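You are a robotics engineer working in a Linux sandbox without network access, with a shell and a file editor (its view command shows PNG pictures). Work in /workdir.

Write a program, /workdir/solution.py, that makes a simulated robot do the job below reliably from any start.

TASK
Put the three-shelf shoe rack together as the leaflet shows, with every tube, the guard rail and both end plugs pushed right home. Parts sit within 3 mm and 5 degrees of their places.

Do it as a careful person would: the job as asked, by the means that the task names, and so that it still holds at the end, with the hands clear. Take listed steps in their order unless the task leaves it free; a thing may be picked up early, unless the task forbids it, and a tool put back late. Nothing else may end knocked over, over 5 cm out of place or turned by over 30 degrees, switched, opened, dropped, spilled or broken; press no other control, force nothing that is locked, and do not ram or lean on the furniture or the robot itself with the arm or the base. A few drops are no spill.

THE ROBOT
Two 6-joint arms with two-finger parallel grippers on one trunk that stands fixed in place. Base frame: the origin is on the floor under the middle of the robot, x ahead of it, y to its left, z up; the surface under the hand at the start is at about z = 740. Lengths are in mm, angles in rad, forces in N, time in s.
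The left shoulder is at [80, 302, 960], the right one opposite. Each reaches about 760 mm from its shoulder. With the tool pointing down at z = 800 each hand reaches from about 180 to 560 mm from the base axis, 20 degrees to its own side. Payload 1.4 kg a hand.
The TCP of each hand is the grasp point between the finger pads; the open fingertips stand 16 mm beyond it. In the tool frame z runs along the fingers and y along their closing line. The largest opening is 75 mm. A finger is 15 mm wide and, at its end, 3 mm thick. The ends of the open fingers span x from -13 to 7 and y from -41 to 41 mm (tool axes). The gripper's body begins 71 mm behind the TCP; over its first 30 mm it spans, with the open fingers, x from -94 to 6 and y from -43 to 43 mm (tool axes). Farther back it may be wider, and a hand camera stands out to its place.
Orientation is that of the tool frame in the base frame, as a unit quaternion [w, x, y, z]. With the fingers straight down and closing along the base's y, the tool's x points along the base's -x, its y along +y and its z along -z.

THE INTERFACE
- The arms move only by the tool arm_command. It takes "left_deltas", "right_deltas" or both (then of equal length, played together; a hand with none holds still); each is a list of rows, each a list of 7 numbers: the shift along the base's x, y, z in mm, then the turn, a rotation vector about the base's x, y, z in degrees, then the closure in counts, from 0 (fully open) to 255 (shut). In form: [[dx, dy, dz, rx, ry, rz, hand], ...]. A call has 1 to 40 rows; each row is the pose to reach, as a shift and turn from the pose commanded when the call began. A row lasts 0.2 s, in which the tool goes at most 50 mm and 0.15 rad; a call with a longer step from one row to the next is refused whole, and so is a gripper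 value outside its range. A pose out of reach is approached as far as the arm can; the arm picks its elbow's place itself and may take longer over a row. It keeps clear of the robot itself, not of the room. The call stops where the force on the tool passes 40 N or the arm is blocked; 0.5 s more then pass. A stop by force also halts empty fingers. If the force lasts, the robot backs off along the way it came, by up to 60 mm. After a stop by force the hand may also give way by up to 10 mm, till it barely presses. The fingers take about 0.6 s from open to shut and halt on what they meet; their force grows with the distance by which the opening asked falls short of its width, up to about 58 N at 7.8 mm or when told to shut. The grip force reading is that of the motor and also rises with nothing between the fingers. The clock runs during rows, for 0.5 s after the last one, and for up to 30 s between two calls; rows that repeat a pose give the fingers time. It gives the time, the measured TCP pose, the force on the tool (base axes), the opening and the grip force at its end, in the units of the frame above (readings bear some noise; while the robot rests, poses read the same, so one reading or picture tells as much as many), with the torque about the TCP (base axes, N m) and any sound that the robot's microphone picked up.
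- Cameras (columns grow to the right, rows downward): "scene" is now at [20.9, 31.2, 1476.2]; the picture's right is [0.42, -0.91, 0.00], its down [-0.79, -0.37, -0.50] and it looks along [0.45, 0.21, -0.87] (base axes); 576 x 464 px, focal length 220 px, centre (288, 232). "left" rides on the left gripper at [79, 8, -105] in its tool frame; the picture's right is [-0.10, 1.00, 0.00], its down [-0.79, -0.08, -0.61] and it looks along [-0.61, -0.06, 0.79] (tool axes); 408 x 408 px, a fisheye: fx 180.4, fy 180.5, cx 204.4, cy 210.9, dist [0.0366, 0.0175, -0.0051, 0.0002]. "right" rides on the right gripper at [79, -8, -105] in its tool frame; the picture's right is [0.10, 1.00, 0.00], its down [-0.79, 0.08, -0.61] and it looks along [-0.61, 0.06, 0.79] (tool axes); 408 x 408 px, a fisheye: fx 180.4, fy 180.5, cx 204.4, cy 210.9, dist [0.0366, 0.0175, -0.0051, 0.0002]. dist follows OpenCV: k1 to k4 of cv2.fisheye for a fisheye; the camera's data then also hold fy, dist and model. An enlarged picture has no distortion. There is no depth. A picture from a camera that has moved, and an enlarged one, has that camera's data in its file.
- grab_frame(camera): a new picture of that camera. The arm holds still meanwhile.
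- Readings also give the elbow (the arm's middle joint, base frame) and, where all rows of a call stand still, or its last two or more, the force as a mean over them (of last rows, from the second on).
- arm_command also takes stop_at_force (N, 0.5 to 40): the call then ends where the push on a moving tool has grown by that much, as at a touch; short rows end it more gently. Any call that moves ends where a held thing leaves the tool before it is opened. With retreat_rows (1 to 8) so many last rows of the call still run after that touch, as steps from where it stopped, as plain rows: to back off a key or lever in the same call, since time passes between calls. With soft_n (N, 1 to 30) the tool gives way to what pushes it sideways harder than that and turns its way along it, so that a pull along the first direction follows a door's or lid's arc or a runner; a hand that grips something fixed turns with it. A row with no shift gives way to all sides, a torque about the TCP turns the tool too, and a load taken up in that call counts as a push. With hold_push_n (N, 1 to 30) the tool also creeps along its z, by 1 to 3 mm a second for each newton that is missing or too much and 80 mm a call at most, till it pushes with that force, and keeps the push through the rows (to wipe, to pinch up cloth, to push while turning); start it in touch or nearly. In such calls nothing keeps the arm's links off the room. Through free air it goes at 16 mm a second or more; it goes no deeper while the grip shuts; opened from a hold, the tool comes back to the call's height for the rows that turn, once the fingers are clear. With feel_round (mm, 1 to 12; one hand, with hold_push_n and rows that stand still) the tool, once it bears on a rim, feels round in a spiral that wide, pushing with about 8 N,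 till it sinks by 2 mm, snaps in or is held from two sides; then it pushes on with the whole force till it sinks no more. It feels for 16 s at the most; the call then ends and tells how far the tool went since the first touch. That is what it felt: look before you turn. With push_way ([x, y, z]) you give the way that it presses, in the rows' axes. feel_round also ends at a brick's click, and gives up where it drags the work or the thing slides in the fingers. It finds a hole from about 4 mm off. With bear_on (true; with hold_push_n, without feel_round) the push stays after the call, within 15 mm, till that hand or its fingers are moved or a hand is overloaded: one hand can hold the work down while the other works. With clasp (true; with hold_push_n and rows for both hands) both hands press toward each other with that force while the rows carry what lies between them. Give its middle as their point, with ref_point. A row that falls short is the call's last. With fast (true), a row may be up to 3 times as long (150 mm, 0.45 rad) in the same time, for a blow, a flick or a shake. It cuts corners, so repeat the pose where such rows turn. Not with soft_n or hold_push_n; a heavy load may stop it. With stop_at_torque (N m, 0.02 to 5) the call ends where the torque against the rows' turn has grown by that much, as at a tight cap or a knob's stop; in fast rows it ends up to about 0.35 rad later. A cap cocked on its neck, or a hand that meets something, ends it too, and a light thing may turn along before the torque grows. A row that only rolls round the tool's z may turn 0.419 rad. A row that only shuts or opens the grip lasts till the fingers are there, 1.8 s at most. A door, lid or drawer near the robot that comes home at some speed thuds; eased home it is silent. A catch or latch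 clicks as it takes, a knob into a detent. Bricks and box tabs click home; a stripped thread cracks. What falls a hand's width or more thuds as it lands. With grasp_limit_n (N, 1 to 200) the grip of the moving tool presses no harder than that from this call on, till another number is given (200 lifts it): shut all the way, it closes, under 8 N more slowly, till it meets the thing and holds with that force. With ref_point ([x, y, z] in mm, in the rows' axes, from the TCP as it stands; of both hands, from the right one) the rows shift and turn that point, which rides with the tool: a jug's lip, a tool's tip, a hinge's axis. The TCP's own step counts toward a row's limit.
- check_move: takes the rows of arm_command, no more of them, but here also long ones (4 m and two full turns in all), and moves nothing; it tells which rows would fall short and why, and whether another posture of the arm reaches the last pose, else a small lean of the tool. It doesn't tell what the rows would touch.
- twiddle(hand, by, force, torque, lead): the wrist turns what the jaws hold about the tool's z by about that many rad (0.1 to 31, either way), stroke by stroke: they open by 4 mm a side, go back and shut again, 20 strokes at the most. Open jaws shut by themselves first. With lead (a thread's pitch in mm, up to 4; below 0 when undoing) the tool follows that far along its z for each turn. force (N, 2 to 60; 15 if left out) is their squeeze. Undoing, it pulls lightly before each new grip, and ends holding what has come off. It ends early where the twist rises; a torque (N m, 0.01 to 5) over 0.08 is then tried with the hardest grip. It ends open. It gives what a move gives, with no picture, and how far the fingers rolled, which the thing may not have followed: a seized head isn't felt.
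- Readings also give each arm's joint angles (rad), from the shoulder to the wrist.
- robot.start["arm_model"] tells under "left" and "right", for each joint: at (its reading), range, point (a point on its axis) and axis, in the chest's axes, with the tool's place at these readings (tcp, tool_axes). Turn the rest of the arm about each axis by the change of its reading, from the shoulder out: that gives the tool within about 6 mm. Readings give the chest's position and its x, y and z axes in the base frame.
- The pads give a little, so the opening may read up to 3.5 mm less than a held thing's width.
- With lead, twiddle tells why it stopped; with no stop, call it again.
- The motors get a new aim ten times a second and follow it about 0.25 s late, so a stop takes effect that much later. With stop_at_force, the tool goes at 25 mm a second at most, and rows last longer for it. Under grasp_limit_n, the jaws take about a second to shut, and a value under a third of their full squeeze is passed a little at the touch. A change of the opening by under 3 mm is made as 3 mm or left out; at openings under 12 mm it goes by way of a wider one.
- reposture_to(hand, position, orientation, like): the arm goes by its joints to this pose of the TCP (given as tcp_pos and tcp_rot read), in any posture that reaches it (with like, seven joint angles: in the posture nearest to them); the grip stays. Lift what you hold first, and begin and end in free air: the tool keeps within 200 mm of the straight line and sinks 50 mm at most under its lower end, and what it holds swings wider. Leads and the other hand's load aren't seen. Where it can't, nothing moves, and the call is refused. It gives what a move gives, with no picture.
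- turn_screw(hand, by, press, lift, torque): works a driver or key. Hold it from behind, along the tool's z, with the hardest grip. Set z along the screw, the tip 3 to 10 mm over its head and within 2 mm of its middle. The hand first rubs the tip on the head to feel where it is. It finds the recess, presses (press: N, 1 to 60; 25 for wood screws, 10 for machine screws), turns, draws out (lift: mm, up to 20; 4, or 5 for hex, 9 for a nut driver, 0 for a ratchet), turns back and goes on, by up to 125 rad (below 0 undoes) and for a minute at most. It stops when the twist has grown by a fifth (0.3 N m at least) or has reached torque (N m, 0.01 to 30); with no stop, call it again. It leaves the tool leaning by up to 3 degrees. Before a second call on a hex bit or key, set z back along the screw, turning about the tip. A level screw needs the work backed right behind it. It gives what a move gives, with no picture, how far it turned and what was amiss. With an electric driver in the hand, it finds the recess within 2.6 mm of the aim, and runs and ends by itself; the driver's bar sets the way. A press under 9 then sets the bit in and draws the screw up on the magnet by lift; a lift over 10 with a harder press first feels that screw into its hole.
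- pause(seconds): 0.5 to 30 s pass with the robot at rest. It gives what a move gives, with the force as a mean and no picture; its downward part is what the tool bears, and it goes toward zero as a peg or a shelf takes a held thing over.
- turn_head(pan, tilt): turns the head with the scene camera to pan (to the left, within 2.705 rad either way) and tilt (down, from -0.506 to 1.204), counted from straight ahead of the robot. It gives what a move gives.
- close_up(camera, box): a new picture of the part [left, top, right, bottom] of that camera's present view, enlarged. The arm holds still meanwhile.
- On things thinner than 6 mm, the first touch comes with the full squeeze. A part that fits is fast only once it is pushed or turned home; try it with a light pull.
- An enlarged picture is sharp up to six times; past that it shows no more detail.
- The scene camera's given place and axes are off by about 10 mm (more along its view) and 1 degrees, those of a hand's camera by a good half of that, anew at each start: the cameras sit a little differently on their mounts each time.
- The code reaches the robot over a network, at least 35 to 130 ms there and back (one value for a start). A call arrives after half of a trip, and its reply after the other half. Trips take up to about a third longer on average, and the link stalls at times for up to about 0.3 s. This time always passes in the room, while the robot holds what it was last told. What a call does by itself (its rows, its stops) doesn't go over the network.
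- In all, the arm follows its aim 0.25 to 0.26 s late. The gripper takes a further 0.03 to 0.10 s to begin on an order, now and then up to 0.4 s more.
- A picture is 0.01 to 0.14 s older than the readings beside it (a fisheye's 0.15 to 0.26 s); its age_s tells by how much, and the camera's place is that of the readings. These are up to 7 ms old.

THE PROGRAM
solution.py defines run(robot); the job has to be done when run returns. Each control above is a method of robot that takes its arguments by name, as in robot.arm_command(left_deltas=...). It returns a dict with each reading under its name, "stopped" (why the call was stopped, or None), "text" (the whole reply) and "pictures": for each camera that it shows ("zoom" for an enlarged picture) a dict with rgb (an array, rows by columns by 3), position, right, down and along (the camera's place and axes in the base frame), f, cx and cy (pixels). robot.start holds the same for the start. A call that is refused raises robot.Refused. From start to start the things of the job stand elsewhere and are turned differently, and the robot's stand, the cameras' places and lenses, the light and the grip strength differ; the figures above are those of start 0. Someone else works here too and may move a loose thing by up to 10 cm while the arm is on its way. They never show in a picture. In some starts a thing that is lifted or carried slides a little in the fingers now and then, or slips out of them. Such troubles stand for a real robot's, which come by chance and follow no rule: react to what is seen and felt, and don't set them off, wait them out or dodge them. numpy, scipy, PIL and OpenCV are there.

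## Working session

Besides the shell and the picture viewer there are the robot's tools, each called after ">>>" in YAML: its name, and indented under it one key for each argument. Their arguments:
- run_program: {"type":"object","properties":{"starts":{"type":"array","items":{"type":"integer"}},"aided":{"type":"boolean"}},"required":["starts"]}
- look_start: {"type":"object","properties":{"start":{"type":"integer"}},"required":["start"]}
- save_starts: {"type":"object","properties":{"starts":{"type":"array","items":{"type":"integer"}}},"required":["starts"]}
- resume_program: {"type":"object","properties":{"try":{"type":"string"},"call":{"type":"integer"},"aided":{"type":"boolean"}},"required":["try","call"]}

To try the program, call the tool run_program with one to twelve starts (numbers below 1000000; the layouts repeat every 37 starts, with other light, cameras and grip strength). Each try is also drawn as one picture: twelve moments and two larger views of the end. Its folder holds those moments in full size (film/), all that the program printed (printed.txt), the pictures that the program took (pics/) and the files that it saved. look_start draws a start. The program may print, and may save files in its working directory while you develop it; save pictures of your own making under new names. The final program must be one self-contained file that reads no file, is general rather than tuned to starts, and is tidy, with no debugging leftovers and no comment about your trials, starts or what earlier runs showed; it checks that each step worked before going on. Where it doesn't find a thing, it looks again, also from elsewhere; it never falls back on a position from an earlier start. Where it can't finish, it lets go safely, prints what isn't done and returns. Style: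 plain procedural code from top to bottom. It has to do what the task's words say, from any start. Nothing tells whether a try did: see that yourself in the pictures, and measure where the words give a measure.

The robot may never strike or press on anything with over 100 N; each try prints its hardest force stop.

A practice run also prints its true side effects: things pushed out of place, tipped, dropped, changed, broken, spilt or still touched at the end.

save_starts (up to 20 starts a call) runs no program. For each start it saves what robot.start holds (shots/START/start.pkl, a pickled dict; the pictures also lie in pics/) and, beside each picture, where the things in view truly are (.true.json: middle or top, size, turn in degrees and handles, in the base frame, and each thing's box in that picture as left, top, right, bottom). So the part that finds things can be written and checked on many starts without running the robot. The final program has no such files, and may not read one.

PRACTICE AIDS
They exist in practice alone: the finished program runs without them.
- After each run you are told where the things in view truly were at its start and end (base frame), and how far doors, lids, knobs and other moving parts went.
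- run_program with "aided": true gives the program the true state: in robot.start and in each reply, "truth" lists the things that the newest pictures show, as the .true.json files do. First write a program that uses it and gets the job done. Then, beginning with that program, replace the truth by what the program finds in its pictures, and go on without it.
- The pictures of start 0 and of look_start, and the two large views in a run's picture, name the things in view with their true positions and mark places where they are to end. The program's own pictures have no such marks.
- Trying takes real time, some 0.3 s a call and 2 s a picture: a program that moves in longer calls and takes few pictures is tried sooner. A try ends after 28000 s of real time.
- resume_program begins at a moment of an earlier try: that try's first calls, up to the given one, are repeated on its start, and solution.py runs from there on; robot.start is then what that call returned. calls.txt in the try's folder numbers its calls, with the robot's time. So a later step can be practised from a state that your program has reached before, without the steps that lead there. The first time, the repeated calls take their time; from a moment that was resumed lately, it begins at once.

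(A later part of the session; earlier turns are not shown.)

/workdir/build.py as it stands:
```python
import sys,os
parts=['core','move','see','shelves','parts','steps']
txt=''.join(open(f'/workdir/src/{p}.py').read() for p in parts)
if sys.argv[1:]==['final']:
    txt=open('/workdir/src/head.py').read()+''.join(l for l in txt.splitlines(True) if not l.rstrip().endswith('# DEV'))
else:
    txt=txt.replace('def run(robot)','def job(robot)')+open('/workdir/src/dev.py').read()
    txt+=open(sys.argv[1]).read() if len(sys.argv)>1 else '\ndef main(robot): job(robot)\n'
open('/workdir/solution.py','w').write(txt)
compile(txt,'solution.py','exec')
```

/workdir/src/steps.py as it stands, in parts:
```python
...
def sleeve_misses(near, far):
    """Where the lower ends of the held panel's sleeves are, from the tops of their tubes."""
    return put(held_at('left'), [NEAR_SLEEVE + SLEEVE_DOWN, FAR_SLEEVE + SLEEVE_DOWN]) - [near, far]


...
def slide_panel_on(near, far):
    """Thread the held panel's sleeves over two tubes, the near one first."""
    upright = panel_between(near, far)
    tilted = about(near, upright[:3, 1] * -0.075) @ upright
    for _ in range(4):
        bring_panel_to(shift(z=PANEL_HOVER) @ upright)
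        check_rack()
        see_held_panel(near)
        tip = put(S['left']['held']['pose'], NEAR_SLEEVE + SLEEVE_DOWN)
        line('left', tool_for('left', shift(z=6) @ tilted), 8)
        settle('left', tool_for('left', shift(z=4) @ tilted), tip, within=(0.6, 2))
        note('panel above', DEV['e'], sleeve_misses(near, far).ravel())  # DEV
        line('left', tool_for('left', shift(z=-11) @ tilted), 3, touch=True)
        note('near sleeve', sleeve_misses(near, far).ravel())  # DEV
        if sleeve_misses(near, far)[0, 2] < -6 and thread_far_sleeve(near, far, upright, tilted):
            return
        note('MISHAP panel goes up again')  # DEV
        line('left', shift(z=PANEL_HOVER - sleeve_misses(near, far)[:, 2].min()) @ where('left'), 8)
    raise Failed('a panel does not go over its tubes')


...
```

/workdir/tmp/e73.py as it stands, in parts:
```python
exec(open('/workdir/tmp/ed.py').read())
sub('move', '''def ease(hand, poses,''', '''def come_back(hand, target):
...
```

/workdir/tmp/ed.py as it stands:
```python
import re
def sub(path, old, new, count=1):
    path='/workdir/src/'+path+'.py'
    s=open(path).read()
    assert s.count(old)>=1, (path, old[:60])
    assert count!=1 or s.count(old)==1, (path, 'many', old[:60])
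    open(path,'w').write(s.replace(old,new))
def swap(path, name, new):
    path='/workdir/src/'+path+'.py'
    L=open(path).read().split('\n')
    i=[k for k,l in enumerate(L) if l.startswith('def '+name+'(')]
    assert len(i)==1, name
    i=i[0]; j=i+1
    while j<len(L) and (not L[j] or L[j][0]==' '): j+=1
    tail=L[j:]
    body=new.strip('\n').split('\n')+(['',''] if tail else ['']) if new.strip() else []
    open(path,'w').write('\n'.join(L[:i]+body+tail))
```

View /workdir/runs/063_start331/film.png

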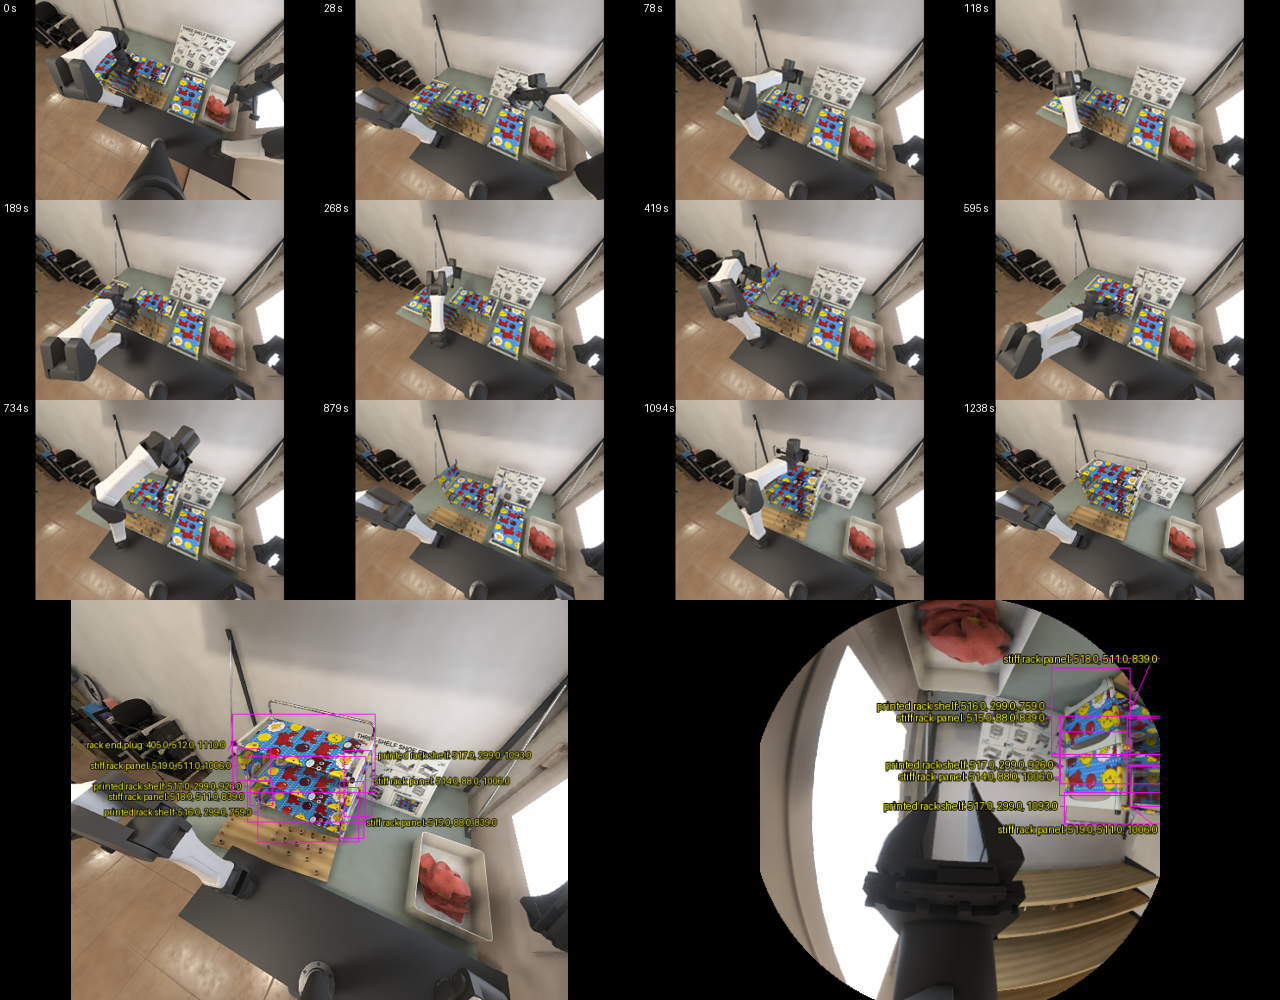

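```bash
cd /workdir && cat > tmp/k1.py <<'EOF'
import glob,re,numpy as np
np.set_printoptions(precision=1,suppress=True,linewidth=200)
ns=[];ps=[]
for f in sorted(glob.glob('runs/05[89]_*/trace.txt')+glob.glob('runs/06[0-9]_*/trace.txt')):
    L=open(f).read().split('\n')
    for i,l in enumerate(L):
        if 'near sleeve' in l:
            v=[float(x) for x in re.findall(r'-?\d+\.\d*',l.split('near sleeve')[1])]
            ns.append((v[2],f[5:18],'again' in L[i+1],v))
        if 'panel seated' in l:
            v=[float(x) for x in re.findall(r'-?\d+\.\d*',l.split('panel seated')[1])]
            ps.append((v[2],f[5:18],l.split(']')[0],v))
print(len(ns)); 
for r in sorted(ns)[::-1][:14]: print(r)
print(np.percentile([r[0] for r in ns],[0,5,25,50,75,95]))
for r in sorted(ps)[::-1][:14]: print(r)
print(np.percentile([r[0] for r in ps],[0,5,25,50,75,95]))
EOF
python3 tmp/k1.py
```

```text
166
(-5.75, '063_start308/', True, [0.27, -0.65, -5.75, -0.75, -0.58, 14.02])
(-5.88, '063_start308/', True, [1.08, -0.11, -5.88, 0.02, -0.8, 14.4])
(-6.34, '063_start308/', False, [-0.19, 0.38, -6.34, -1.15, 0.76, 12.76])
(-6.91, '061_start254/', False, [-0.85, 0.67, -6.91, -1.06, 0.57, 10.33])
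(-7.48, '061_start254/', False, [1.65, -0.15, -7.48, 0.22, -0.09, 10.85])
(-7.54, '060_start203/', False, [-0.2, 2.1, -7.54, -0.51, 3.49, 9.99])
(-7.65, '058_start101/', False, [-0.01, -0.18, -7.65, 0.08, -0.73, 11.64])
(-8.24, '061_start230/', False, [0.22, 0.14, -8.24, -1.49, 0.2, 8.12])
(-8.25, '061_start229/', False, [0.72, -0.27, -8.25, -0.31, -1.13, 9.02])
(-8.34, '063_start319/', False, [-0.5, -0.84, -8.34, -1.8, 0.43, 9.21])
(-8.55, '061_start196/', False, [0.37, -1.1, -8.55, -0.17, -1.61, 8.44])
(-8.56, '058_start101/', False, [1.44, -0.39, -8.56, 0.54, -0.86, 9.74])
(-8.63, '061_start247/', False, [0.5, -0.19, -8.63, 0.49, -1.27, 8.7])
(-8.68, '063_start303/', False, [1.74, 0.52, -8.68, 0.72, 1.52, 10.15])
[-13.1 -12.  -11.  -10.3  -9.7  -8.3]
(23.69, '063_start308/', '[471 864s', [8.4, 0.8, 23.69, 7.46, -7.81, 42.05])
(3.81, '058_start74/t', '[199 342s', [2.11, -0.5, 3.81, 2.09, -1.66, 6.26])
(2.89, '058_start101/', '[418 754s', [1.18, 0.89, 2.89, 1.16, 0.99, 6.13])
(2.44, '060_start199/', '[394 719s', [2.54, -0.84, 2.44, 2.49, -0.9, 6.96])
(2.44, '058_start68/t', '[225 411s', [2.24, 0.18, 2.44, 2.23, -0.54, 3.89])
(2.3, '063_start368/', '[444 798s', [0.51, -0.16, 2.3, 0.5, -0.19, 4.97])
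(2.3, '061_start257/', '[202 345s', [0.85, 1.03, 2.3, 0.85, 2.05, 2.11])
(2.01, '061_start196/', '[235 420s', [1.23, -0.41, 2.01, 1.22, -0.98, 3.87])
(1.94, '060_start194/', '[442 818s', [2.47, 0.69, 1.94, 2.44, -0.94, 4.89])
(1.91, '058_start74/t', '[405 732s', [0.36, 0.48, 1.91, 0.33, 0.02, 5.36])
(1.89, '061_start196/', '[418 778s', [0.29, 0.7, 1.89, 0.28, 0.52, 3.43])
(1.85, '060_start195/', '[219 387s', [0.69, -1.43, 1.85, 0.67, -2.77, 3.0])
(1.8, '063_start368/', '[215 362s', [1.17, 0.05, 1.8, 1.16, 1.14, 2.8])
(1.79, '061_start254/', '[207 362s', [0.73, 0.34, 1.79, 0.73, 0.66, 1.93])
[-1.4 -0.9  0.1  0.6  1.2  1.9]
```

```bash
cd /workdir && python3 tmp/j1.py 063_start308 462 476 2>&1 | cut -c1-250; cat tmp/j1.py; cat tmp/i1.py
```

```text
462 arm_command 848.7 [497.9, 502.2, 1183.8] [-0.66  0.24  0.    1.16  0.68  0.76 -0.43] [1.0, -0.2, 0.5] 14.8 cmd0 [ 505.42  503.26 1200.31] row [ -7.9  -1.4 -10.    0.   -4.7  -0.5 255. ] None
463 arm_command 850.4 [497.3, 503.2, 1181.8] [-0.66  0.24  0.    1.17  0.68  0.76 -0.43] [2.4, 0.4, 1.2] 14.8 cmd0 [ 497.52  501.69 1191.27] row [ -0.5   1.7  -2.4   0.4  -0.1  -0.1 255. ] None
464 arm_command 851.6 [496.6, 504.0, 1180.7] [-0.66  0.24  0.    1.18  0.67  0.76 -0.43] [2.0, 1.8, 1.6] 14.8 cmd0 [ 497.21  502.92 1189.35] row [ -0.2   0.7  -0.9  -0.    0.    0.  255. ] None
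465 arm_command 854.1 [496.4, 502.8, 1170.2] [-0.66  0.2   0.    1.27  0.59  0.76 -0.42] [0.3, 1.9, 1.9] 14.8 cmd0 [ 496.66  503.76 1188.21] row [  0.9  -0.7 -15.2  -0.2   0.1   0.7 255. ] None
467 arm_command 855.9 [496.4, 501.6, 1170.4] [-0.66  0.19  0.    1.29  0.58  0.76 -0.41] [0.6, 0.8, 2.0] 14.8 cmd0 [ 497.56  503.09 1173.05] row [  0.   -1.6  -0.2   0.2  -0.5   0.  255. ] None
468 arm_command 857.5 [497.0, 501.8, 1169.6] [-0.66  0.19  0.    1.29  0.57  0.76 -0.41] [-2.2, -1.4, -0.1] 14.8 cmd0 [ 496.82  500.78 1177.83] row [  2.8   2.1  -6.7  -0.1   1.1  -0.3 255. ] None
469 arm_command 861.0 [504.8, 504.7, 1148.7] [-0.64  0.29  0.    1.16  0.74  0.81 -0.47] [-1.6, -0.8, -1.4] 14.8 cmd0 [ 498.88  502.04 1173.82] row [  7.2   1.1 -13.4  -0.2   5.2   0.  255. ] None
471 arm_command 864.4 [516.3, 503.9, 1053.5] [-0.64  0.23  0.    1.7   0.16  0.76 -0.46] [-0.1, 2.1, 8.2] 14.7 cmd0 [ 506.07  503.09 1160.39] row [   0.7   -0.5 -130.7   -0.6   -0.    -0.5  255. ] None
472 arm_command 865.9 [508.9, 504.2, 1033.0] [-0.64  0.23  0.    1.73  0.18  0.79 -0.46] [-0.8, -1.4, 0.9] 25.7 cmd0 [ 506.79  502.55 1029.69] row [  0.   0.   0.   0.   0.   0. 167.] None
473 arm_command 868.1 [469.9, 517.2, 1037.6] [-0.72  0.17  0.    1.76  0.31  0.74 -0.55] [0.9, -0.4, 0.1] 25.7 cmd0 [ 506.79  502.55 1029.69] row [-39.3  12.8  21.1   0.4  -0.2  -0.3 167. ] None
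474 arm_command 874.2 [-9.5, 765.0, 1045.0] [-1.71  0.19  0.    1.55  0.57  1.61  0.04] [-0.1, -1.4, -0.6] 25.7 cmd0 [ 468.25  516.88 1038.5 ] row [-480.5  248.2    5.6  -15.4   14.1  114.6  167. ] None
exec(open('/workdir/o2.py').read())
L=load_log(sys.argv[1])
for e in L:
    if int(sys.argv[2])<=e['n']<=int(sys.argv[3]) and 'r' in e:
        r=e['r']; print(e['n'],e['name'],r['t'],r['left_tcp_pos'],np.round(r['left_joint angles'],3),r['left_contact_force'],r['left_finger_gap'],'cmd0',e['cmd0']['left'][:3,3],'row',np.round(list(e['rows'].values())[0],1) if e['rows'] else None, r['stopped'])
exec(open('/workdir/o2.py').read())
run=sys.argv[1]; ns=list(map(int,sys.argv[2:]))
P={p['n']:p for p in pics(run)}
ims=[]
for n in ns:
    if n in P:
        im=P[n]['rgb']; s=420/max(im.shape[:2]); im=cv2.resize(im,None,fx=s,fy=s,interpolation=cv2.INTER_AREA)
        cv2.putText(im,f"{n} {P[n]['eye']}",(3,14),0,0.5,(0,255,0)); ims.append(im)
tile(ims,4)
```

```bash
cd /workdir && cat > tmp/e74.py <<'EOF'
exec(open('/workdir/tmp/ed.py').read())
sub('steps', "if sleeve_misses(near, far)[0, 2] < -6 and", "if sleeve_misses(near, far)[0, 2] < -4.5 and")
EOF
python3 tmp/e74.py && python3 build.py && rm -rf src_063 && cp -r src src_063 && cat > tmp/judge.py <<'EOF'
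import sys,glob,re
for f in sorted(glob.glob(f'/workdir/runs/{sys.argv[1]}_start*')):
    try: L=open(f+'/trace.txt').read().split('\n')
    except FileNotFoundError: print(f,'no trace'); continue
    print(f.split('/')[-1], L[-2][:60], '|', '; '.join(l[:90] for l in L if re.search('MISHAP|failed|  !|Traceback|STOP',l) and 'had to leave' not in l))
EOF
```

```text
(no output)
```

>>> run_program:
  starts: [370,371,372,374,375,376,379,380,381,383,384,385]

```text
start 370: the program ran to its end; ended at 1100 s after 576 calls; force stops 0; side effects: none; picture: runs/064_start370/film.png
truly, at the start (base frame, mm): printed rack shelf middle [596.0, 337.0, 759.0], turned -91.0 degrees; printed rack shelf middle [506.0, 748.0, 759.0], turned -1.0 degrees; printed rack shelf middle [500.0, -70.0, 759.0], turned 0.0 degrees; upright rack tube middle [359.0, 294.0, 833.0], turned -90.0 degrees; upright rack tube middle [359.0, 243.0, 833.0], turned -90.0 degrees; upright rack tube middle [359.0, 191.0, 833.0], turned -90.0 degrees; upright rack tube middle [359.0, 138.0, 833.0], turned -90.0 degrees; upright rack tube middle [415.0, 294.0, 833.0], turned -90.0 degrees; upright rack tube middle [415.0, 242.0, 833.0], turned -90.0 degrees; upright rack tube middle [415.0, 191.0, 833.0], turned -90.0 degrees; upright rack tube middle [415.0, 138.0, 833.0], turned -90.0 degrees; stiff rack panel middle [309.0, 465.0, 812.0], turned -90.0 degrees; stiff rack panel middle [346.0, 465.0, 812.0], turned -90.0 degrees; stiff rack panel middle [383.0, 465.0, 812.0], turned -90.0 degrees; stiff rack panel middle [420.0, 465.0, 812.0], turned -90.0 degrees; rack end plug middle [309.0, 260.0, 766.0], turned -90.0 degrees
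truly, at the end (base frame, mm): printed rack shelf middle [562.0, 303.0, 759.0], turned -90.0 degrees; printed rack shelf middle [562.0, 303.0, 926.0], turned -90.0 degrees; printed rack shelf middle [563.0, 303.0, 1093.0], turned -91.0 degrees; stiff rack panel middle [564.0, 514.0, 839.0], turned 180.0 degrees; stiff rack panel middle [564.0, 515.0, 1006.0], turned 180.0 degrees; stiff rack panel middle [561.0, 92.0, 1006.0], turned 179.0 degrees; stiff rack panel middle [562.0, 91.0, 839.0], turned 180.0 degrees; rack end plug middle [447.0, 93.0, 1110.0], turned -78.0 degrees; rack end plug middle [451.0, 516.0, 1110.0], turned -31.0 degrees; bent guard rail middle [677.0, 302.0, 1134.0], turned -91.0 degrees; small red t-shirt middle [471.0, -315.0, 776.0], its own corners (two of the hem, then the upper outer ends) [[475.0, -394.0, 745.0], [467.0, -322.0, 745.0], [569.0, -266.0, 745.0], [394.0, -370.0, 745.0]], the middle of its top edge [494.0, -231.0, 749.0], 20% lying open; washing basket middle [480.0, -318.0, 785.0], turned 0.0 degrees
The rack is put together.

start 371: the program ran to its end; ended at 1140 s after 588 calls; force stops 0; side effects: none; picture: runs/064_start371/film.png
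truly, at the start (base frame, mm): printed rack shelf middle [595.0, 340.0, 759.0], turned -90.0 degrees; printed rack shelf middle [500.0, 750.0, 759.0], turned 0.0 degrees; printed rack shelf middle [500.0, -70.0, 759.0], turned 0.0 degrees; upright rack tube middle [359.0, 294.0, 833.0], turned -90.0 degrees; upright rack tube middle [359.0, 243.0, 833.0], turned -90.0 degrees; upright rack tube middle [359.0, 191.0, 833.0], turned -90.0 degrees; upright rack tube middle [359.0, 138.0, 833.0], turned -90.0 degrees; upright rack tube middle [415.0, 294.0, 833.0], turned -90.0 degrees; upright rack tube middle [415.0, 242.0, 833.0], turned -90.0 degrees; upright rack tube middle [415.0, 191.0, 833.0], turned -90.0 degrees; upright rack tube middle [415.0, 138.0, 833.0], turned -90.0 degrees; stiff rack panel middle [309.0, 465.0, 812.0], turned -90.0 degrees; stiff rack panel middle [346.0, 465.0, 812.0], turned -90.0 degrees; stiff rack panel middle [383.0, 465.0, 812.0], turned -90.0 degrees; stiff rack panel middle [420.0, 465.0, 812.0], turned -90.0 degrees; rack end plug middle [309.0, 260.0, 766.0], turned -90.0 degrees
truly, at the end (base frame, mm): printed rack shelf middle [568.0, 305.0, 759.0], turned -90.0 degrees; printed rack shelf middle [568.0, 305.0, 926.0], turned -90.0 degrees; printed rack shelf middle [569.0, 304.0, 1093.0], turned -90.0 degrees; stiff rack panel middle [569.0, 516.0, 839.0], turned 180.0 degrees; stiff rack panel middle [569.0, 516.0, 1006.0], turned 180.0 degrees; stiff rack panel middle [567.0, 94.0, 1006.0], turned 180.0 degrees; stiff rack panel middle [567.0, 94.0, 839.0], turned 180.0 degrees; rack end plug middle [456.0, 517.0, 1110.0], turned -33.0 degrees; rack end plug middle [453.0, 94.0, 1110.0], turned -77.0 degrees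; bent guard rail middle [683.0, 304.0, 1134.0], turned -90.0 degrees; small red t-shirt middle [471.0, -315.0, 776.0], its own corners (two of the hem, then the upper outer ends) [[475.0, -394.0, 745.0], [467.0, -322.0, 745.0], [569.0, -266.0, 745.0], [394.0, -370.0, 745.0]], the middle of its top edge [494.0, -231.0, 749.0], 20% lying open; washing basket middle [480.0, -318.0, 785.0], turned 0.0 degrees
The rack is put together.

start 372: the program ran to its end; ended at 1191 s after 633 calls; force stops 0; side effects: none; picture: runs/064_start372/film.png
truly, at the start (base frame, mm): printed rack shelf middle [595.0, 340.0, 759.0], turned -90.0 degrees; printed rack shelf middle [528.0, 770.0, 759.0], turned 6.0 degrees; printed rack shelf middle [500.0, -70.0, 759.0], turned 0.0 degrees; upright rack tube middle [359.0, 294.0, 833.0], turned -90.0 degrees; upright rack tube middle [359.0, 243.0, 833.0], turned -90.0 degrees; upright rack tube middle [359.0, 191.0, 833.0], turned -90.0 degrees; upright rack tube middle [359.0, 138.0, 833.0], turned -90.0 degrees; upright rack tube middle [415.0, 294.0, 833.0], turned -90.0 degrees; upright rack tube middle [415.0, 242.0, 833.0], turned -90.0 degrees; upright rack tube middle [415.0, 191.0, 833.0], turned -90.0 degrees; upright rack tube middle [415.0, 138.0, 833.0], turned -90.0 degrees; stiff rack panel middle [309.0, 465.0, 812.0], turned -90.0 degrees; stiff rack panel middle [346.0, 465.0, 812.0], turned -90.0 degrees; stiff rack panel middle [383.0, 465.0, 812.0], turned -90.0 degrees; stiff rack panel middle [420.0, 465.0, 812.0], turned -90.0 degrees; rack end plug middle [309.0, 260.0, 766.0], turned -90.0 degrees
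truly, at the end (base frame, mm): printed rack shelf middle [577.0, 295.0, 759.0], turned -91.0 degrees; printed rack shelf middle [577.0, 295.0, 926.0], turned -91.0 degrees; printed rack shelf middle [578.0, 295.0, 1093.0], turned -91.0 degrees; stiff rack panel middle [582.0, 506.0, 839.0], turned 179.0 degrees; stiff rack panel middle [582.0, 506.0, 1006.0], turned 179.0 degrees; stiff rack panel middle [572.0, 83.0, 1006.0], turned 179.0 degrees; stiff rack panel middle [573.0, 83.0, 839.0], turned 179.0 degrees; rack end plug middle [458.0, 86.0, 1110.0], turned -79.0 degrees; rack end plug middle [469.0, 509.0, 1110.0], turned -32.0 degrees; bent guard rail middle [691.0, 292.0, 1134.0], turned -91.0 degrees; small red t-shirt middle [471.0, -315.0, 776.0], its own corners (two of the hem, then the upper outer ends) [[475.0, -394.0, 745.0], [467.0, -322.0, 745.0], [569.0, -266.0, 745.0], [394.0, -370.0, 745.0]], the middle of its top edge [494.0, -231.0, 749.0], 20% lying open; washing basket middle [480.0, -318.0, 785.0], turned 0.0 degrees
The rack is put together.

start 374: the program ran to its end; ended at 1129 s after 605 calls; force stops 0; side effects: none; picture: runs/064_start374/film.png
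truly, at the start (base frame, mm): printed rack shelf middle [595.0, 340.0, 759.0], turned -90.0 degrees; printed rack shelf middle [500.0, 750.0, 759.0], turned 0.0 degrees; printed rack shelf middle [476.0, -50.0, 759.0], turned 0.0 degrees; upright rack tube middle [364.0, 304.0, 833.0], turned -89.0 degrees; upright rack tube middle [364.0, 252.0, 833.0], turned -89.0 degrees; upright rack tube middle [365.0, 200.0, 833.0], turned -89.0 degrees; upright rack tube middle [365.0, 148.0, 833.0], turned -89.0 degrees; upright rack tube middle [420.0, 304.0, 833.0], turned -89.0 degrees; upright rack tube middle [420.0, 253.0, 833.0], turned -89.0 degrees; upright rack tube middle [421.0, 201.0, 833.0], turned -89.0 degrees; upright rack tube middle [421.0, 148.0, 833.0], turned -89.0 degrees; stiff rack panel middle [311.0, 474.0, 812.0], turned -89.0 degrees; stiff rack panel middle [348.0, 474.0, 812.0], turned -89.0 degrees; stiff rack panel middle [385.0, 475.0, 812.0], turned -89.0 degrees; stiff rack panel middle [422.0, 475.0, 812.0], turned -89.0 degrees; rack end plug middle [314.0, 269.0, 766.0], turned -89.0 degrees
truly, at the end (base frame, mm): printed rack shelf middle [580.0, 303.0, 759.0], turned -90.0 degrees; printed rack shelf middle [579.0, 303.0, 926.0], turned -90.0 degrees; printed rack shelf middle [579.0, 303.0, 1093.0], turned -90.0 degrees; stiff rack panel middle [581.0, 514.0, 839.0], turned 180.0 degrees; stiff rack panel middle [581.0, 515.0, 1006.0], turned 180.0 degrees; stiff rack panel middle [577.0, 91.0, 1006.0], turned 180.0 degrees; stiff rack panel middle [578.0, 91.0, 839.0], turned 180.0 degrees; rack end plug middle [463.0, 93.0, 1110.0], turned -77.0 degrees; rack end plug middle [467.0, 516.0, 1110.0], turned -32.0 degrees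; bent guard rail middle [693.0, 302.0, 1134.0], turned -90.0 degrees; small red t-shirt middle [471.0, -315.0, 776.0], its own corners (two of the hem, then the upper outer ends) [[475.0, -394.0, 745.0], [467.0, -322.0, 745.0], [569.0, -266.0, 745.0], [394.0, -370.0, 745.0]], the middle of its top edge [494.0, -231.0, 749.0], 20% lying open; washing basket middle [480.0, -318.0, 785.0], turned 0.0 degrees
The rack is put together.

start 375: the program ran to its end; ended at 1089 s after 593 calls; force stops 0; side effects: none; picture: runs/064_start375/film.png
truly, at the start (base frame, mm): printed rack shelf middle [604.0, 359.0, 759.0], turned -86.0 degrees; printed rack shelf middle [482.0, 762.0, 759.0], turned 4.0 degrees; printed rack shelf middle [500.0, -70.0, 759.0], turned 0.0 degrees; upright rack tube middle [363.0, 298.0, 833.0], turned -92.0 degrees; upright rack tube middle [361.0, 246.0, 833.0], turned -92.0 degrees; upright rack tube middle [360.0, 194.0, 833.0], turned -92.0 degrees; upright rack tube middle [358.0, 142.0, 833.0], turned -92.0 degrees; upright rack tube middle [419.0, 296.0, 833.0], turned -92.0 degrees; upright rack tube middle [417.0, 244.0, 833.0], turned -92.0 degrees; upright rack tube middle [416.0, 192.0, 833.0], turned -92.0 degrees; upright rack tube middle [414.0, 140.0, 833.0], turned -92.0 degrees; stiff rack panel middle [318.0, 470.0, 812.0], turned -92.0 degrees; stiff rack panel middle [355.0, 468.0, 812.0], turned -92.0 degrees; stiff rack panel middle [392.0, 467.0, 812.0], turned -92.0 degrees; stiff rack panel middle [429.0, 466.0, 812.0], turned -92.0 degrees; rack end plug middle [312.0, 265.0, 766.0], turned -92.0 degrees
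truly, at the end (base frame, mm): printed rack shelf middle [582.0, 308.0, 759.0], turned -89.0 degrees; printed rack shelf middle [582.0, 308.0, 926.0], turned -90.0 degrees; printed rack shelf middle [583.0, 308.0, 1093.0], turned -90.0 degrees; stiff rack panel middle [581.0, 520.0, 839.0], turned -180.0 degrees; stiff rack panel middle [581.0, 520.0, 1006.0], turned -180.0 degrees; stiff rack panel middle [584.0, 97.0, 1006.0], turned -180.0 degrees; stiff rack panel middle [585.0, 97.0, 839.0], turned -179.0 degrees; rack end plug middle [468.0, 519.0, 1110.0], turned -34.0 degrees; rack end plug middle [469.0, 96.0, 1110.0], turned -78.0 degrees; bent guard rail middle [697.0, 309.0, 1134.0], turned -90.0 degrees; small red t-shirt middle [471.0, -315.0, 776.0], its own corners (two of the hem, then the upper outer ends) [[475.0, -394.0, 745.0], [467.0, -322.0, 745.0], [569.0, -266.0, 745.0], [394.0, -370.0, 745.0]], the middle of its top edge [494.0, -231.0, 749.0], 20% lying open; washing basket middle [480.0, -318.0, 785.0], turned 0.0 degrees
The rack is put together.

start 376: the program ran to its end; ended at 1134 s after 600 calls; force stops 0; side effects: none; picture: runs/064_start376/film.png
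truly, at the start (base frame, mm): printed rack shelf middle [595.0, 340.0, 759.0], turned -90.0 degrees; printed rack shelf middle [500.0, 750.0, 759.0], turned 0.0 degrees; printed rack shelf middle [499.0, -60.0, 759.0], turned 0.0 degrees; upright rack tube middle [359.0, 294.0, 833.0], turned -90.0 degrees; upright rack tube middle [359.0, 243.0, 833.0], turned -90.0 degrees; upright rack tube middle [359.0, 191.0, 833.0], turned -90.0 degrees; upright rack tube middle [359.0, 138.0, 833.0], turned -90.0 degrees; upright rack tube middle [415.0, 294.0, 833.0], turned -90.0 degrees; upright rack tube middle [415.0, 242.0, 833.0], turned -90.0 degrees; upright rack tube middle [415.0, 191.0, 833.0], turned -90.0 degrees; upright rack tube middle [415.0, 138.0, 833.0], turned -90.0 degrees; stiff rack panel middle [309.0, 465.0, 812.0], turned -90.0 degrees; stiff rack panel middle [346.0, 465.0, 812.0], turned -90.0 degrees; stiff rack panel middle [383.0, 465.0, 812.0], turned -90.0 degrees; stiff rack panel middle [420.0, 465.0, 812.0], turned -90.0 degrees; rack end plug middle [309.0, 260.0, 766.0], turned -90.0 degrees
truly, at the end (base frame, mm): printed rack shelf middle [566.0, 308.0, 759.0], turned -89.0 degrees; printed rack shelf middle [567.0, 308.0, 926.0], turned -90.0 degrees; printed rack shelf middle [567.0, 308.0, 1093.0], turned -90.0 degrees; upright rack tube middle [451.0, 519.0, 1009.0], turned -72.0 degrees; stiff rack panel middle [565.0, 520.0, 839.0], turned -179.0 degrees; stiff rack panel middle [565.0, 520.0, 1006.0], turned -179.0 degrees; stiff rack panel middle [568.0, 96.0, 1006.0], turned -180.0 degrees; stiff rack panel middle [568.0, 96.0, 839.0], turned -179.0 degrees; rack end plug middle [454.0, 96.0, 1110.0], turned -77.0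 degrees; rack end plug middle [452.0, 519.0, 1110.0], turned -33.0 degrees; bent guard rail middle [681.0, 309.0, 1134.0], turned -90.0 degrees; small red t-shirt middle [471.0, -315.0, 776.0], its own corners (two of the hem, then the upper outer ends) [[475.0, -394.0, 745.0], [467.0, -322.0, 745.0], [569.0, -266.0, 745.0], [394.0, -370.0, 745.0]], the middle of its top edge [494.0, -231.0, 749.0], 20% lying open; washing basket middle [480.0, -318.0, 785.0], turned 0.0 degrees
The rack is put together.

start 379: the program ran to its end; ended at 1103 s after 571 calls; force stops 0; side effects: none; picture: runs/064_start379/film.png
truly, at the start (base frame, mm): printed rack shelf middle [596.0, 332.0, 759.0], turned -92.0 degrees; printed rack shelf middle [515.0, 746.0, 759.0], turned -2.0 degrees; printed rack shelf middle [500.0, -70.0, 759.0], turned 0.0 degrees; upright rack tube middle [361.0, 285.0, 833.0], turned -90.0 degrees; upright rack tube middle [361.0, 233.0, 833.0], turned -90.0 degrees; upright rack tube middle [360.0, 181.0, 833.0], turned -90.0 degrees; upright rack tube middle [360.0, 129.0, 833.0], turned -90.0 degrees; upright rack tube middle [417.0, 284.0, 833.0], turned -90.0 degrees; upright rack tube middle [417.0, 232.0, 833.0], turned -90.0 degrees; upright rack tube middle [416.0, 180.0, 833.0], turned -90.0 degrees; upright rack tube middle [416.0, 128.0, 833.0], turned -90.0 degrees; stiff rack panel middle [312.0, 456.0, 812.0], turned -90.0 degrees; stiff rack panel middle [349.0, 455.0, 812.0], turned -90.0 degrees; stiff rack panel middle [386.0, 455.0, 812.0], turned -90.0 degrees; stiff rack panel middle [423.0, 455.0, 812.0], turned -90.0 degrees; rack end plug middle [311.0, 251.0, 766.0], turned -90.0 degrees
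truly, at the end (base frame, mm): printed rack shelf middle [569.0, 302.0, 759.0], turned -89.0 degrees; printed rack shelf middle [570.0, 303.0, 926.0], turned -89.0 degrees; printed rack shelf middle [571.0, 303.0, 1093.0], turned -89.0 degrees; upright rack tube middle [687.0, 93.0, 842.0], turned -117.0 degrees; upright rack tube middle [680.0, 516.0, 842.0], turned -70.0 degrees; upright rack tube middle [459.0, 89.0, 1009.0], turned -97.0 degrees; upright rack tube middle [687.0, 93.0, 1009.0], turned -119.0 degrees; upright rack tube middle [459.0, 89.0, 842.0], turned -99.0 degrees; upright rack tube middle [452.0, 512.0, 842.0], turned 5.0 degrees; upright rack tube middle [453.0, 512.0, 1009.0], turned -69.0 degrees; upright rack tube middle [681.0, 516.0, 1009.0], turned -68.0 degrees; stiff rack panel middle [567.0, 514.0, 839.0], turned -179.0 degrees; stiff rack panel middle [567.0, 515.0, 1006.0], turned -179.0 degrees; stiff rack panel middle [573.0, 92.0, 1006.0], turned -179.0 degrees; stiff rack panel middle [574.0, 91.0, 839.0], turned -179.0 degrees; rack end plug middle [459.0, 90.0, 1110.0], turned -77.0 degrees
The rack is put together.

start 380: the program ran to its end; ended at 1133 s after 615 calls; force stops 0; side effects: none; picture: runs/064_start380/film.png
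truly, at the start (base frame, mm): printed rack shelf middle [603.0, 349.0, 759.0], turned -90.0 degrees; printed rack shelf middle [511.0, 759.0, 759.0], turned 0.0 degrees; printed rack shelf middle [523.0, -65.0, 759.0], turned 0.0 degrees; upright rack tube middle [359.0, 294.0, 833.0], turned -90.0 degrees; upright rack tube middle [359.0, 243.0, 833.0], turned -90.0 degrees; upright rack tube middle [359.0, 191.0, 833.0], turned -90.0 degrees; upright rack tube middle [359.0, 138.0, 833.0], turned -90.0 degrees; upright rack tube middle [415.0, 294.0, 833.0], turned -90.0 degrees; upright rack tube middle [415.0, 242.0, 833.0], turned -90.0 degrees; upright rack tube middle [415.0, 191.0, 833.0], turned -90.0 degrees; upright rack tube middle [415.0, 138.0, 833.0], turned -90.0 degrees; stiff rack panel middle [309.0, 465.0, 812.0], turned -90.0 degrees; stiff rack panel middle [346.0, 465.0, 812.0], turned -90.0 degrees; stiff rack panel middle [383.0, 465.0, 812.0], turned -90.0 degrees; stiff rack panel middle [420.0, 465.0, 812.0], turned -90.0 degrees; rack end plug middle [309.0, 260.0, 766.0], turned -90.0 degrees
truly, at the end (base frame, mm): printed rack shelf middle [567.0, 298.0, 759.0], turned -91.0 degrees; printed rack shelf middle [567.0, 299.0, 926.0], turned -91.0 degrees; printed rack shelf middle [568.0, 299.0, 1093.0], turned -91.0 degrees; stiff rack panel middle [569.0, 510.0, 839.0], turned 179.0 degrees; stiff rack panel middle [570.0, 510.0, 1006.0], turned 179.0 degrees; stiff rack panel middle [564.0, 87.0, 1006.0], turned 179.0 degrees; stiff rack panel middle [564.0, 87.0, 839.0], turned 179.0 degrees; rack end plug middle [457.0, 512.0, 1110.0], turned -33.0 degrees; rack end plug middle [451.0, 89.0, 1110.0], turned -77.0 degrees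; bent guard rail middle [681.0, 297.0, 1134.0], turned -91.0 degrees; small red t-shirt middle [471.0, -315.0, 776.0], its own corners (two of the hem, then the upper outer ends) [[475.0, -394.0, 745.0], [467.0, -322.0, 745.0], [569.0, -266.0, 745.0], [394.0, -370.0, 745.0]], the middle of its top edge [494.0, -231.0, 749.0], 20% lying open; washing basket middle [480.0, -318.0, 785.0], turned 0.0 degrees
The rack is put together.

start 381: the program ran to its end; ended at 1117 s after 605 calls; force stops 0; side effects: none; picture: runs/064_start381/film.png
truly, at the start (base frame, mm): printed rack shelf middle [603.0, 341.0, 759.0], turned -88.0 degrees; printed rack shelf middle [496.0, 748.0, 759.0], turned 2.0 degrees; printed rack shelf middle [500.0, -70.0, 759.0], turned 0.0 degrees; upright rack tube middle [359.0, 294.0, 833.0], turned -90.0 degrees; upright rack tube middle [359.0, 243.0, 833.0], turned -90.0 degrees; upright rack tube middle [359.0, 191.0, 833.0], turned -90.0 degrees; upright rack tube middle [359.0, 138.0, 833.0], turned -90.0 degrees; upright rack tube middle [415.0, 294.0, 833.0], turned -90.0 degrees; upright rack tube middle [415.0, 242.0, 833.0], turned -90.0 degrees; upright rack tube middle [415.0, 191.0, 833.0], turned -90.0 degrees; upright rack tube middle [415.0, 138.0, 833.0], turned -90.0 degrees; stiff rack panel middle [309.0, 465.0, 812.0], turned -90.0 degrees; stiff rack panel middle [346.0, 465.0, 812.0], turned -90.0 degrees; stiff rack panel middle [383.0, 465.0, 812.0], turned -90.0 degrees; stiff rack panel middle [420.0, 465.0, 812.0], turned -90.0 degrees; bent guard rail middle [270.0, 340.0, 792.0], turned -90.0 degrees
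truly, at the end (base frame, mm): printed rack shelf middle [585.0, 298.0, 759.0], turned -91.0 degrees; printed rack shelf middle [584.0, 298.0, 926.0], turned -91.0 degrees; printed rack shelf middle [584.0, 298.0, 1093.0], turned -91.0 degrees; stiff rack panel middle [588.0, 510.0, 839.0], turned 179.0 degrees; stiff rack panel middle [587.0, 510.0, 1006.0], turned 179.0 degrees; stiff rack panel middle [579.0, 87.0, 1006.0], turned 179.0 degrees; stiff rack panel middle [580.0, 87.0, 839.0], turned 179.0 degrees; rack end plug middle [466.0, 88.0, 1110.0], turned -77.0 degrees; rack end plug middle [474.0, 511.0, 1110.0], turned -19.0 degrees; bent guard rail middle [698.0, 296.0, 1134.0], turned -91.0 degrees; small red t-shirt middle [471.0, -315.0, 776.0], its own corners (two of the hem, then the upper outer ends) [[475.0, -394.0, 745.0], [467.0, -322.0, 745.0], [569.0, -266.0, 745.0], [394.0, -370.0, 745.0]], the middle of its top edge [494.0, -231.0, 749.0], 20% lying open; washing basket middle [480.0, -318.0, 785.0], turned 0.0 degrees
The rack is put together.

start 383: the program ran to its end; ended at 1096 s after 587 calls; force stops 0; side effects: none; picture: runs/064_start383/film.png
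truly, at the start (base frame, mm): printed rack shelf middle [618.0, 348.0, 759.0], turned -92.0 degrees; printed rack shelf middle [535.0, 761.0, 759.0], turned -2.0 degrees; printed rack shelf middle [491.0, -70.0, 759.0], turned 0.0 degrees; upright rack tube middle [359.0, 294.0, 833.0], turned -90.0 degrees; upright rack tube middle [359.0, 243.0, 833.0], turned -90.0 degrees; upright rack tube middle [359.0, 191.0, 833.0], turned -90.0 degrees; upright rack tube middle [359.0, 138.0, 833.0], turned -90.0 degrees; upright rack tube middle [415.0, 294.0, 833.0], turned -90.0 degrees; upright rack tube middle [415.0, 242.0, 833.0], turned -90.0 degrees; upright rack tube middle [415.0, 191.0, 833.0], turned -90.0 degrees; upright rack tube middle [415.0, 138.0, 833.0], turned -90.0 degrees; stiff rack panel middle [309.0, 465.0, 812.0], turned -90.0 degrees; stiff rack panel middle [346.0, 465.0, 812.0], turned -90.0 degrees; stiff rack panel middle [383.0, 465.0, 812.0], turned -90.0 degrees; stiff rack panel middle [420.0, 465.0, 812.0], turned -90.0 degrees; rack end plug middle [309.0, 260.0, 766.0], turned -90.0 degrees
truly, at the end (base frame, mm): printed rack shelf middle [565.0, 300.0, 759.0], turned -90.0 degrees; printed rack shelf middle [566.0, 300.0, 926.0], turned -90.0 degrees; printed rack shelf middle [566.0, 300.0, 1093.0], turned -90.0 degrees; stiff rack panel middle [566.0, 512.0, 839.0], turned -180.0 degrees; stiff rack panel middle [566.0, 512.0, 1006.0], turned 180.0 degrees; stiff rack panel middle [565.0, 88.0, 1006.0], turned 180.0 degrees; stiff rack panel middle [566.0, 89.0, 839.0], turned -180.0 degrees; rack end plug middle [453.0, 512.0, 1110.0], turned -33.0 degrees; rack end plug middle [452.0, 89.0, 1110.0], turned -75.0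 degrees; bent guard rail middle [680.0, 300.0, 1134.0], turned -90.0 degrees; small red t-shirt middle [471.0, -315.0, 776.0], its own corners (two of the hem, then the upper outer ends) [[475.0, -394.0, 745.0], [467.0, -322.0, 745.0], [569.0, -266.0, 745.0], [394.0, -370.0, 745.0]], the middle of its top edge [494.0, -231.0, 749.0], 20% lying open; washing basket middle [480.0, -318.0, 785.0], turned 0.0 degrees
The rack is put together.

start 384: the program ran to its end; ended at 1118 s after 593 calls; force stops 0; side effects: none; picture: runs/064_start384/film.png
truly, at the start (base frame, mm): printed rack shelf middle [613.0, 347.0, 759.0], turned -89.0 degrees; printed rack shelf middle [513.0, 755.0, 759.0], turned 1.0 degrees; printed rack shelf middle [490.0, -65.0, 759.0], turned 2.0 degrees; upright rack tube middle [364.0, 303.0, 833.0], turned -91.0 degrees; upright rack tube middle [363.0, 251.0, 833.0], turned -91.0 degrees; upright rack tube middle [362.0, 199.0, 833.0], turned -91.0 degrees; upright rack tube middle [361.0, 147.0, 833.0], turned -91.0 degrees; upright rack tube middle [420.0, 301.0, 833.0], turned -91.0 degrees; upright rack tube middle [419.0, 249.0, 833.0], turned -91.0 degrees; upright rack tube middle [418.0, 198.0, 833.0], turned -91.0 degrees; upright rack tube middle [417.0, 145.0, 833.0], turned -91.0 degrees; stiff rack panel middle [318.0, 474.0, 812.0], turned -91.0 degrees; stiff rack panel middle [355.0, 473.0, 812.0], turned -91.0 degrees; stiff rack panel middle [392.0, 473.0, 812.0], turned -91.0 degrees; stiff rack panel middle [429.0, 472.0, 812.0], turned -91.0 degrees; rack end plug middle [313.0, 269.0, 766.0], turned -91.0 degrees
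truly, at the end (base frame, mm): printed rack shelf middle [577.0, 300.0, 759.0], turned -90.0 degrees; printed rack shelf middle [577.0, 299.0, 926.0], turned -90.0 degrees; printed rack shelf middle [578.0, 299.0, 1093.0], turned -90.0 degrees; stiff rack panel middle [577.0, 511.0, 839.0], turned 180.0 degrees; stiff rack panel middle [577.0, 511.0, 1006.0], turned 180.0 degrees; stiff rack panel middle [577.0, 88.0, 1006.0], turned 180.0 degrees; stiff rack panel middle [577.0, 88.0, 839.0], turned 180.0 degrees; rack end plug middle [464.0, 510.0, 1110.0], turned -38.0 degrees; rack end plug middle [464.0, 87.0, 1110.0], turned -77.0 degrees; bent guard rail middle [692.0, 299.0, 1134.0], turned -90.0 degrees; small red t-shirt middle [471.0, -315.0, 776.0], its own corners (two of the hem, then the upper outer ends) [[475.0, -394.0, 745.0], [467.0, -322.0, 745.0], [569.0, -266.0, 745.0], [394.0, -370.0, 745.0]], the middle of its top edge [494.0, -231.0, 749.0], 20% lying open; washing basket middle [480.0, -318.0, 785.0], turned 0.0 degrees
The rack is put together.

start 385: the program ran to its end; ended at 1109 s after 603 calls; force stops 0; side effects: none; picture: runs/064_start385/film.png
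truly, at the start (base frame, mm): printed rack shelf middle [595.0, 340.0, 759.0], turned -90.0 degrees; printed rack shelf middle [500.0, 750.0, 759.0], turned 0.0 degrees; printed rack shelf middle [500.0, -70.0, 759.0], turned 0.0 degrees; upright rack tube middle [359.0, 294.0, 833.0], turned -90.0 degrees; upright rack tube middle [359.0, 243.0, 833.0], turned -90.0 degrees; upright rack tube middle [359.0, 191.0, 833.0], turned -90.0 degrees; upright rack tube middle [359.0, 138.0, 833.0], turned -90.0 degrees; upright rack tube middle [415.0, 294.0, 833.0], turned -90.0 degrees; upright rack tube middle [415.0, 242.0, 833.0], turned -90.0 degrees; upright rack tube middle [415.0, 191.0, 833.0], turned -90.0 degrees; upright rack tube middle [415.0, 138.0, 833.0], turned -90.0 degrees; stiff rack panel middle [309.0, 465.0, 812.0], turned -90.0 degrees; stiff rack panel middle [346.0, 465.0, 812.0], turned -90.0 degrees; stiff rack panel middle [383.0, 465.0, 812.0], turned -90.0 degrees; stiff rack panel middle [420.0, 465.0, 812.0], turned -90.0 degrees; rack end plug middle [309.0, 260.0, 766.0], turned -90.0 degrees
truly, at the end (base frame, mm): printed rack shelf middle [576.0, 300.0, 759.0], turned -89.0 degrees; printed rack shelf middle [576.0, 300.0, 926.0], turned -89.0 degrees; printed rack shelf middle [576.0, 300.0, 1093.0], turned -89.0 degrees; stiff rack panel middle [573.0, 512.0, 839.0], turned -179.0 degrees; stiff rack panel middle [573.0, 511.0, 1006.0], turned -179.0 degrees; stiff rack panel middle [578.0, 88.0, 1006.0], turned -179.0 degrees; stiff rack panel middle [579.0, 88.0, 839.0], turned -179.0 degrees; rack end plug middle [459.0, 510.0, 1110.0], turned -35.0 degrees; rack end plug middle [464.0, 87.0, 1110.0], turned -77.0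 degrees; bent guard rail middle [690.0, 301.0, 1134.0], turned -89.0 degrees; small red t-shirt middle [471.0, -315.0, 776.0], its own corners (two of the hem, then the upper outer ends) [[475.0, -394.0, 745.0], [467.0, -322.0, 745.0], [569.0, -266.0, 745.0], [394.0, -370.0, 745.0]], the middle of its top edge [494.0, -231.0, 749.0], 20% lying open; washing basket middle [480.0, -318.0, 785.0], turned 0.0 degrees
The rack is put together.
```

```bash
cd /workdir; python3 tmp/judge.py 064
```

```text
064_start370 [576 1100s] CHECK end_plugs at call 576 real 1148 | 
064_start371 [588 1139s] CHECK end_plugs at call 588 real 1198 | 
064_start372 [633 1190s] CHECK end_plugs at call 633 real 1236 | [214 366s] MISHAP panel is not down [np.True_, np.False_]
064_start374 [605 1128s] CHECK end_plugs at call 605 real 1215 | 
064_start375 [593 1089s] CHECK end_plugs at call 593 real 1144 | 
064_start376 [600 1133s] CHECK end_plugs at call 600 real 1190 | 
064_start379 [571 1102s] CHECK end_plugs at call 571 real 1195 | 
064_start380 [615 1133s] CHECK end_plugs at call 615 real 1194 | 
064_start381 [605 1116s] CHECK end_plugs at call 605 real 1200 | 
064_start383 [587 1095s] CHECK end_plugs at call 587 real 1238 | 
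064_start384 [593 1117s] CHECK end_plugs at call 593 real 1228 | 
064_start385 [603 1108s] CHECK end_plugs at call 603 real 1213 | 
```

```bash
cd /workdir && awk -F'[][ ]' '$2>=186 && $2<=250' runs/064_start372/trace.txt | cut -c1-240; python3 tmp/i1.py 064_start372 213 214 215 216 >/dev/null 2>&1; ls tmp/a.png
```

```text
[193 322s] see_shelf 82 [569.29 295.05 778.    -0.    -0.   -90.73]
[193 322s] show panel [-15.29 -57.05   0.     0.     0.    -0.52] 0.90
[196 331s] panel left sides 1.9 s1|left end 3.2 s0|scene sides 2.1 s5|scene end 4.1 s0|scene edge 0.84 -2.5 s0 turn [-0.01 -0.14  0.7 ] moved [ 2.65 -1.55  1.25] sd [1.2 0.9 1.8] moved [4.04 0.85 1.83] sd [1.2 1.1 2.6]
[198 335s] see_shelf 66 [569.32 295.05 778.    -0.    -0.   -90.75]
[200 335s] panel sight 0.69 [-5.4  4.3  0. ]|left sides 2.1 s0|left end 3.4 s1|scene sides 1.9 s2|scene end 4.4 s0 turn [-0.23  1.13  0.01] moved [-2.82 -1.02 -1.31] sd [1.7 0.5 2. ] moved [-2.91 -1.01 -5.79] sd [ 1.7 12.6  3.7]
[205 345s] panel above [-0.96 -0.07 -0.18] [ 0.91  0.07  4.17  0.37  1.99 21.21]
[206 347s] near sleeve [ -0.06   0.19 -11.    -0.55  -0.99   5.14]
[206 347s] twist  turn [0. 0. 0.] moved [0. 0. 0.] sd [ 0.2 12.   0.4]
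[207 350s] panel down 0 0 [ -0.17  -1.11 -19.47  -0.09  -2.62 -18.43]
[207 350s] twist  turn [0. 0. 0.] moved [0. 0. 0.] sd [ 0.2 12.   0.4]
[208 354s] panel seated [ 1.77 -1.74  0.29  1.76 -2.04  2.14]
[210 357s]   missed by left [-2.42  0.66 -3.56] [ 0.41  0.69 -0.14]
[213 366s] see_shelf 84 [569.97 294.64 778.    -0.     0.   -90.59]
[214 366s]   rims [0.96 0.21]
[214 366s] wall scene end 3.1 s0|scene sides 2.1 s3 turn [ 0.   -0.02  3.03] moved [0.2  0.27 0.89] sd [0.7 0.5 1.4] moved [ 0.01 12.32  0.98] sd [0.7 0.6 1.2]
[214 366s] MISHAP panel is not down [np.True_, np.False_]
[215 366s] post scene mouth 0.97 s0|scene sides 1.4 s4 turn [0.07 0.   0.  ] moved [-0.79 -0.13 -0.  ] sd [0.4 0.2 0. ]
[216 366s] post scene mouth 1.00 s0|scene sides 2.0 s1 turn [-0.04 -0.   -0.  ] moved [-0.67 -0.18 -0.  ] sd [0.4 0.2 0. ]
[220 378s] there left sides 2.0 s3|left end 0.9 s- NO turn [-0.52 -0.45 -0.  ] moved [ 0.11 -0.19  0.01] sd [1.3 0.3 1.5]
[228 393s] show panel [-15.29 -57.05   0.     0.     0.    -0.52] 0.90
[231 396s] panel left sides 2.0 s0|left end 3.3 s0|scene sides 2.2 s0|scene end 3.9 s0|scene edge 0.85 -1.5 s0 turn [-0.05  0.13  0.42] moved [ 0.67  0.38 -0.16] sd [1.2 0.9 1.8] moved [ 1.51  1.82 -0.66] sd [1.2 1.1 2.5]
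[232 400s]   missed by left [ 1.09  0.3  -6.1 ] [-0.13  0.72  0.16]
[233 400s] see_shelf 66 [569.89 294.75 778.    -0.    -0.   -90.63]
[235 400s] panel sight 0.82 [-1.64  0.91  0.  ]|left sides 2.3 s1|left end 3.6 s0|scene sides 2.0 s2|scene end 4.1 s4 turn [-0.27 -0.08 -0.14] moved [-0.73  0.07 -1.22] sd [1.2 0.3 1.7] moved [-0.73 -0.49 -0.9 ] sd [ 1.2 12.6  3.6]
[236 403s]   missed by left [-0.24  0.09  4.21] [-0.06  0.03 -0.05]
[238 405s] panel above [ 0.55  0.05 -0.12] [-0.51 -0.05  4.13 -1.31 -0.22 22.33]
[239 408s] near sleeve [  0.31   0.1  -10.41  -0.45   0.04   7.18]
[239 408s] twist  turn [0. 0. 0.] moved [0. 0. 0.] sd [ 0.2 12.   0.4]
[240 411s] panel down 0 0 [  0.08  -0.07 -21.15  -0.    -0.76 -20.57]
[240 411s] twist  turn [0. 0. 0.] moved [0. 0. 0.] sd [ 0.2 12.   0.4]
[241 414s] panel seated [ 0.4  -1.23 -0.25  0.39 -2.02  0.97]
[243 418s]   missed by left [-1.19  1.54 -4.33] [ 0.43  0.79 -0.09]
[246 427s] see_shelf 88 [569.89 294.75 778.    -0.     0.   -90.62]
[247 427s]   rims [1. 1.]
[247 427s] wall scene end 2.9 s0|scene sides 1.9 s2 turn [ 0.   -0.03 -0.23] moved [ 0.07 -0.53 -0.12] sd [0.7 0.5 1.4] moved [ 0.06 -1.45 -0.01] sd [0.7 0.6 1.2]
[248 427s] post scene mouth 1.00 s1|scene sides 1.3 s25 NO turn [0. 0. 0.] moved [ 1.36 -1.06  0.  ] sd [0.4 0.4 0. ]
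[249 427s] post scene mouth 1.00 s0|scene sides 1.5 s2 turn [-0.03 -0.02  0.  ] moved [-0.28 -0.43 -0.  ] sd [0.4 0.3 0. ]
[249 427s] plan panel 1 302.49 47.00 0.00 [-114.1    0.   -13. ] 0.96
[250 427s] standing scene mouth 0.89 s0|scene mouth 0.73 s2|scene sides 2.4 s4 turn [-0.32  0.04 -0.26] moved [-0.41 -0.19 -0.15] sd [0.4 0.3 0.5]
tmp/a.png
```

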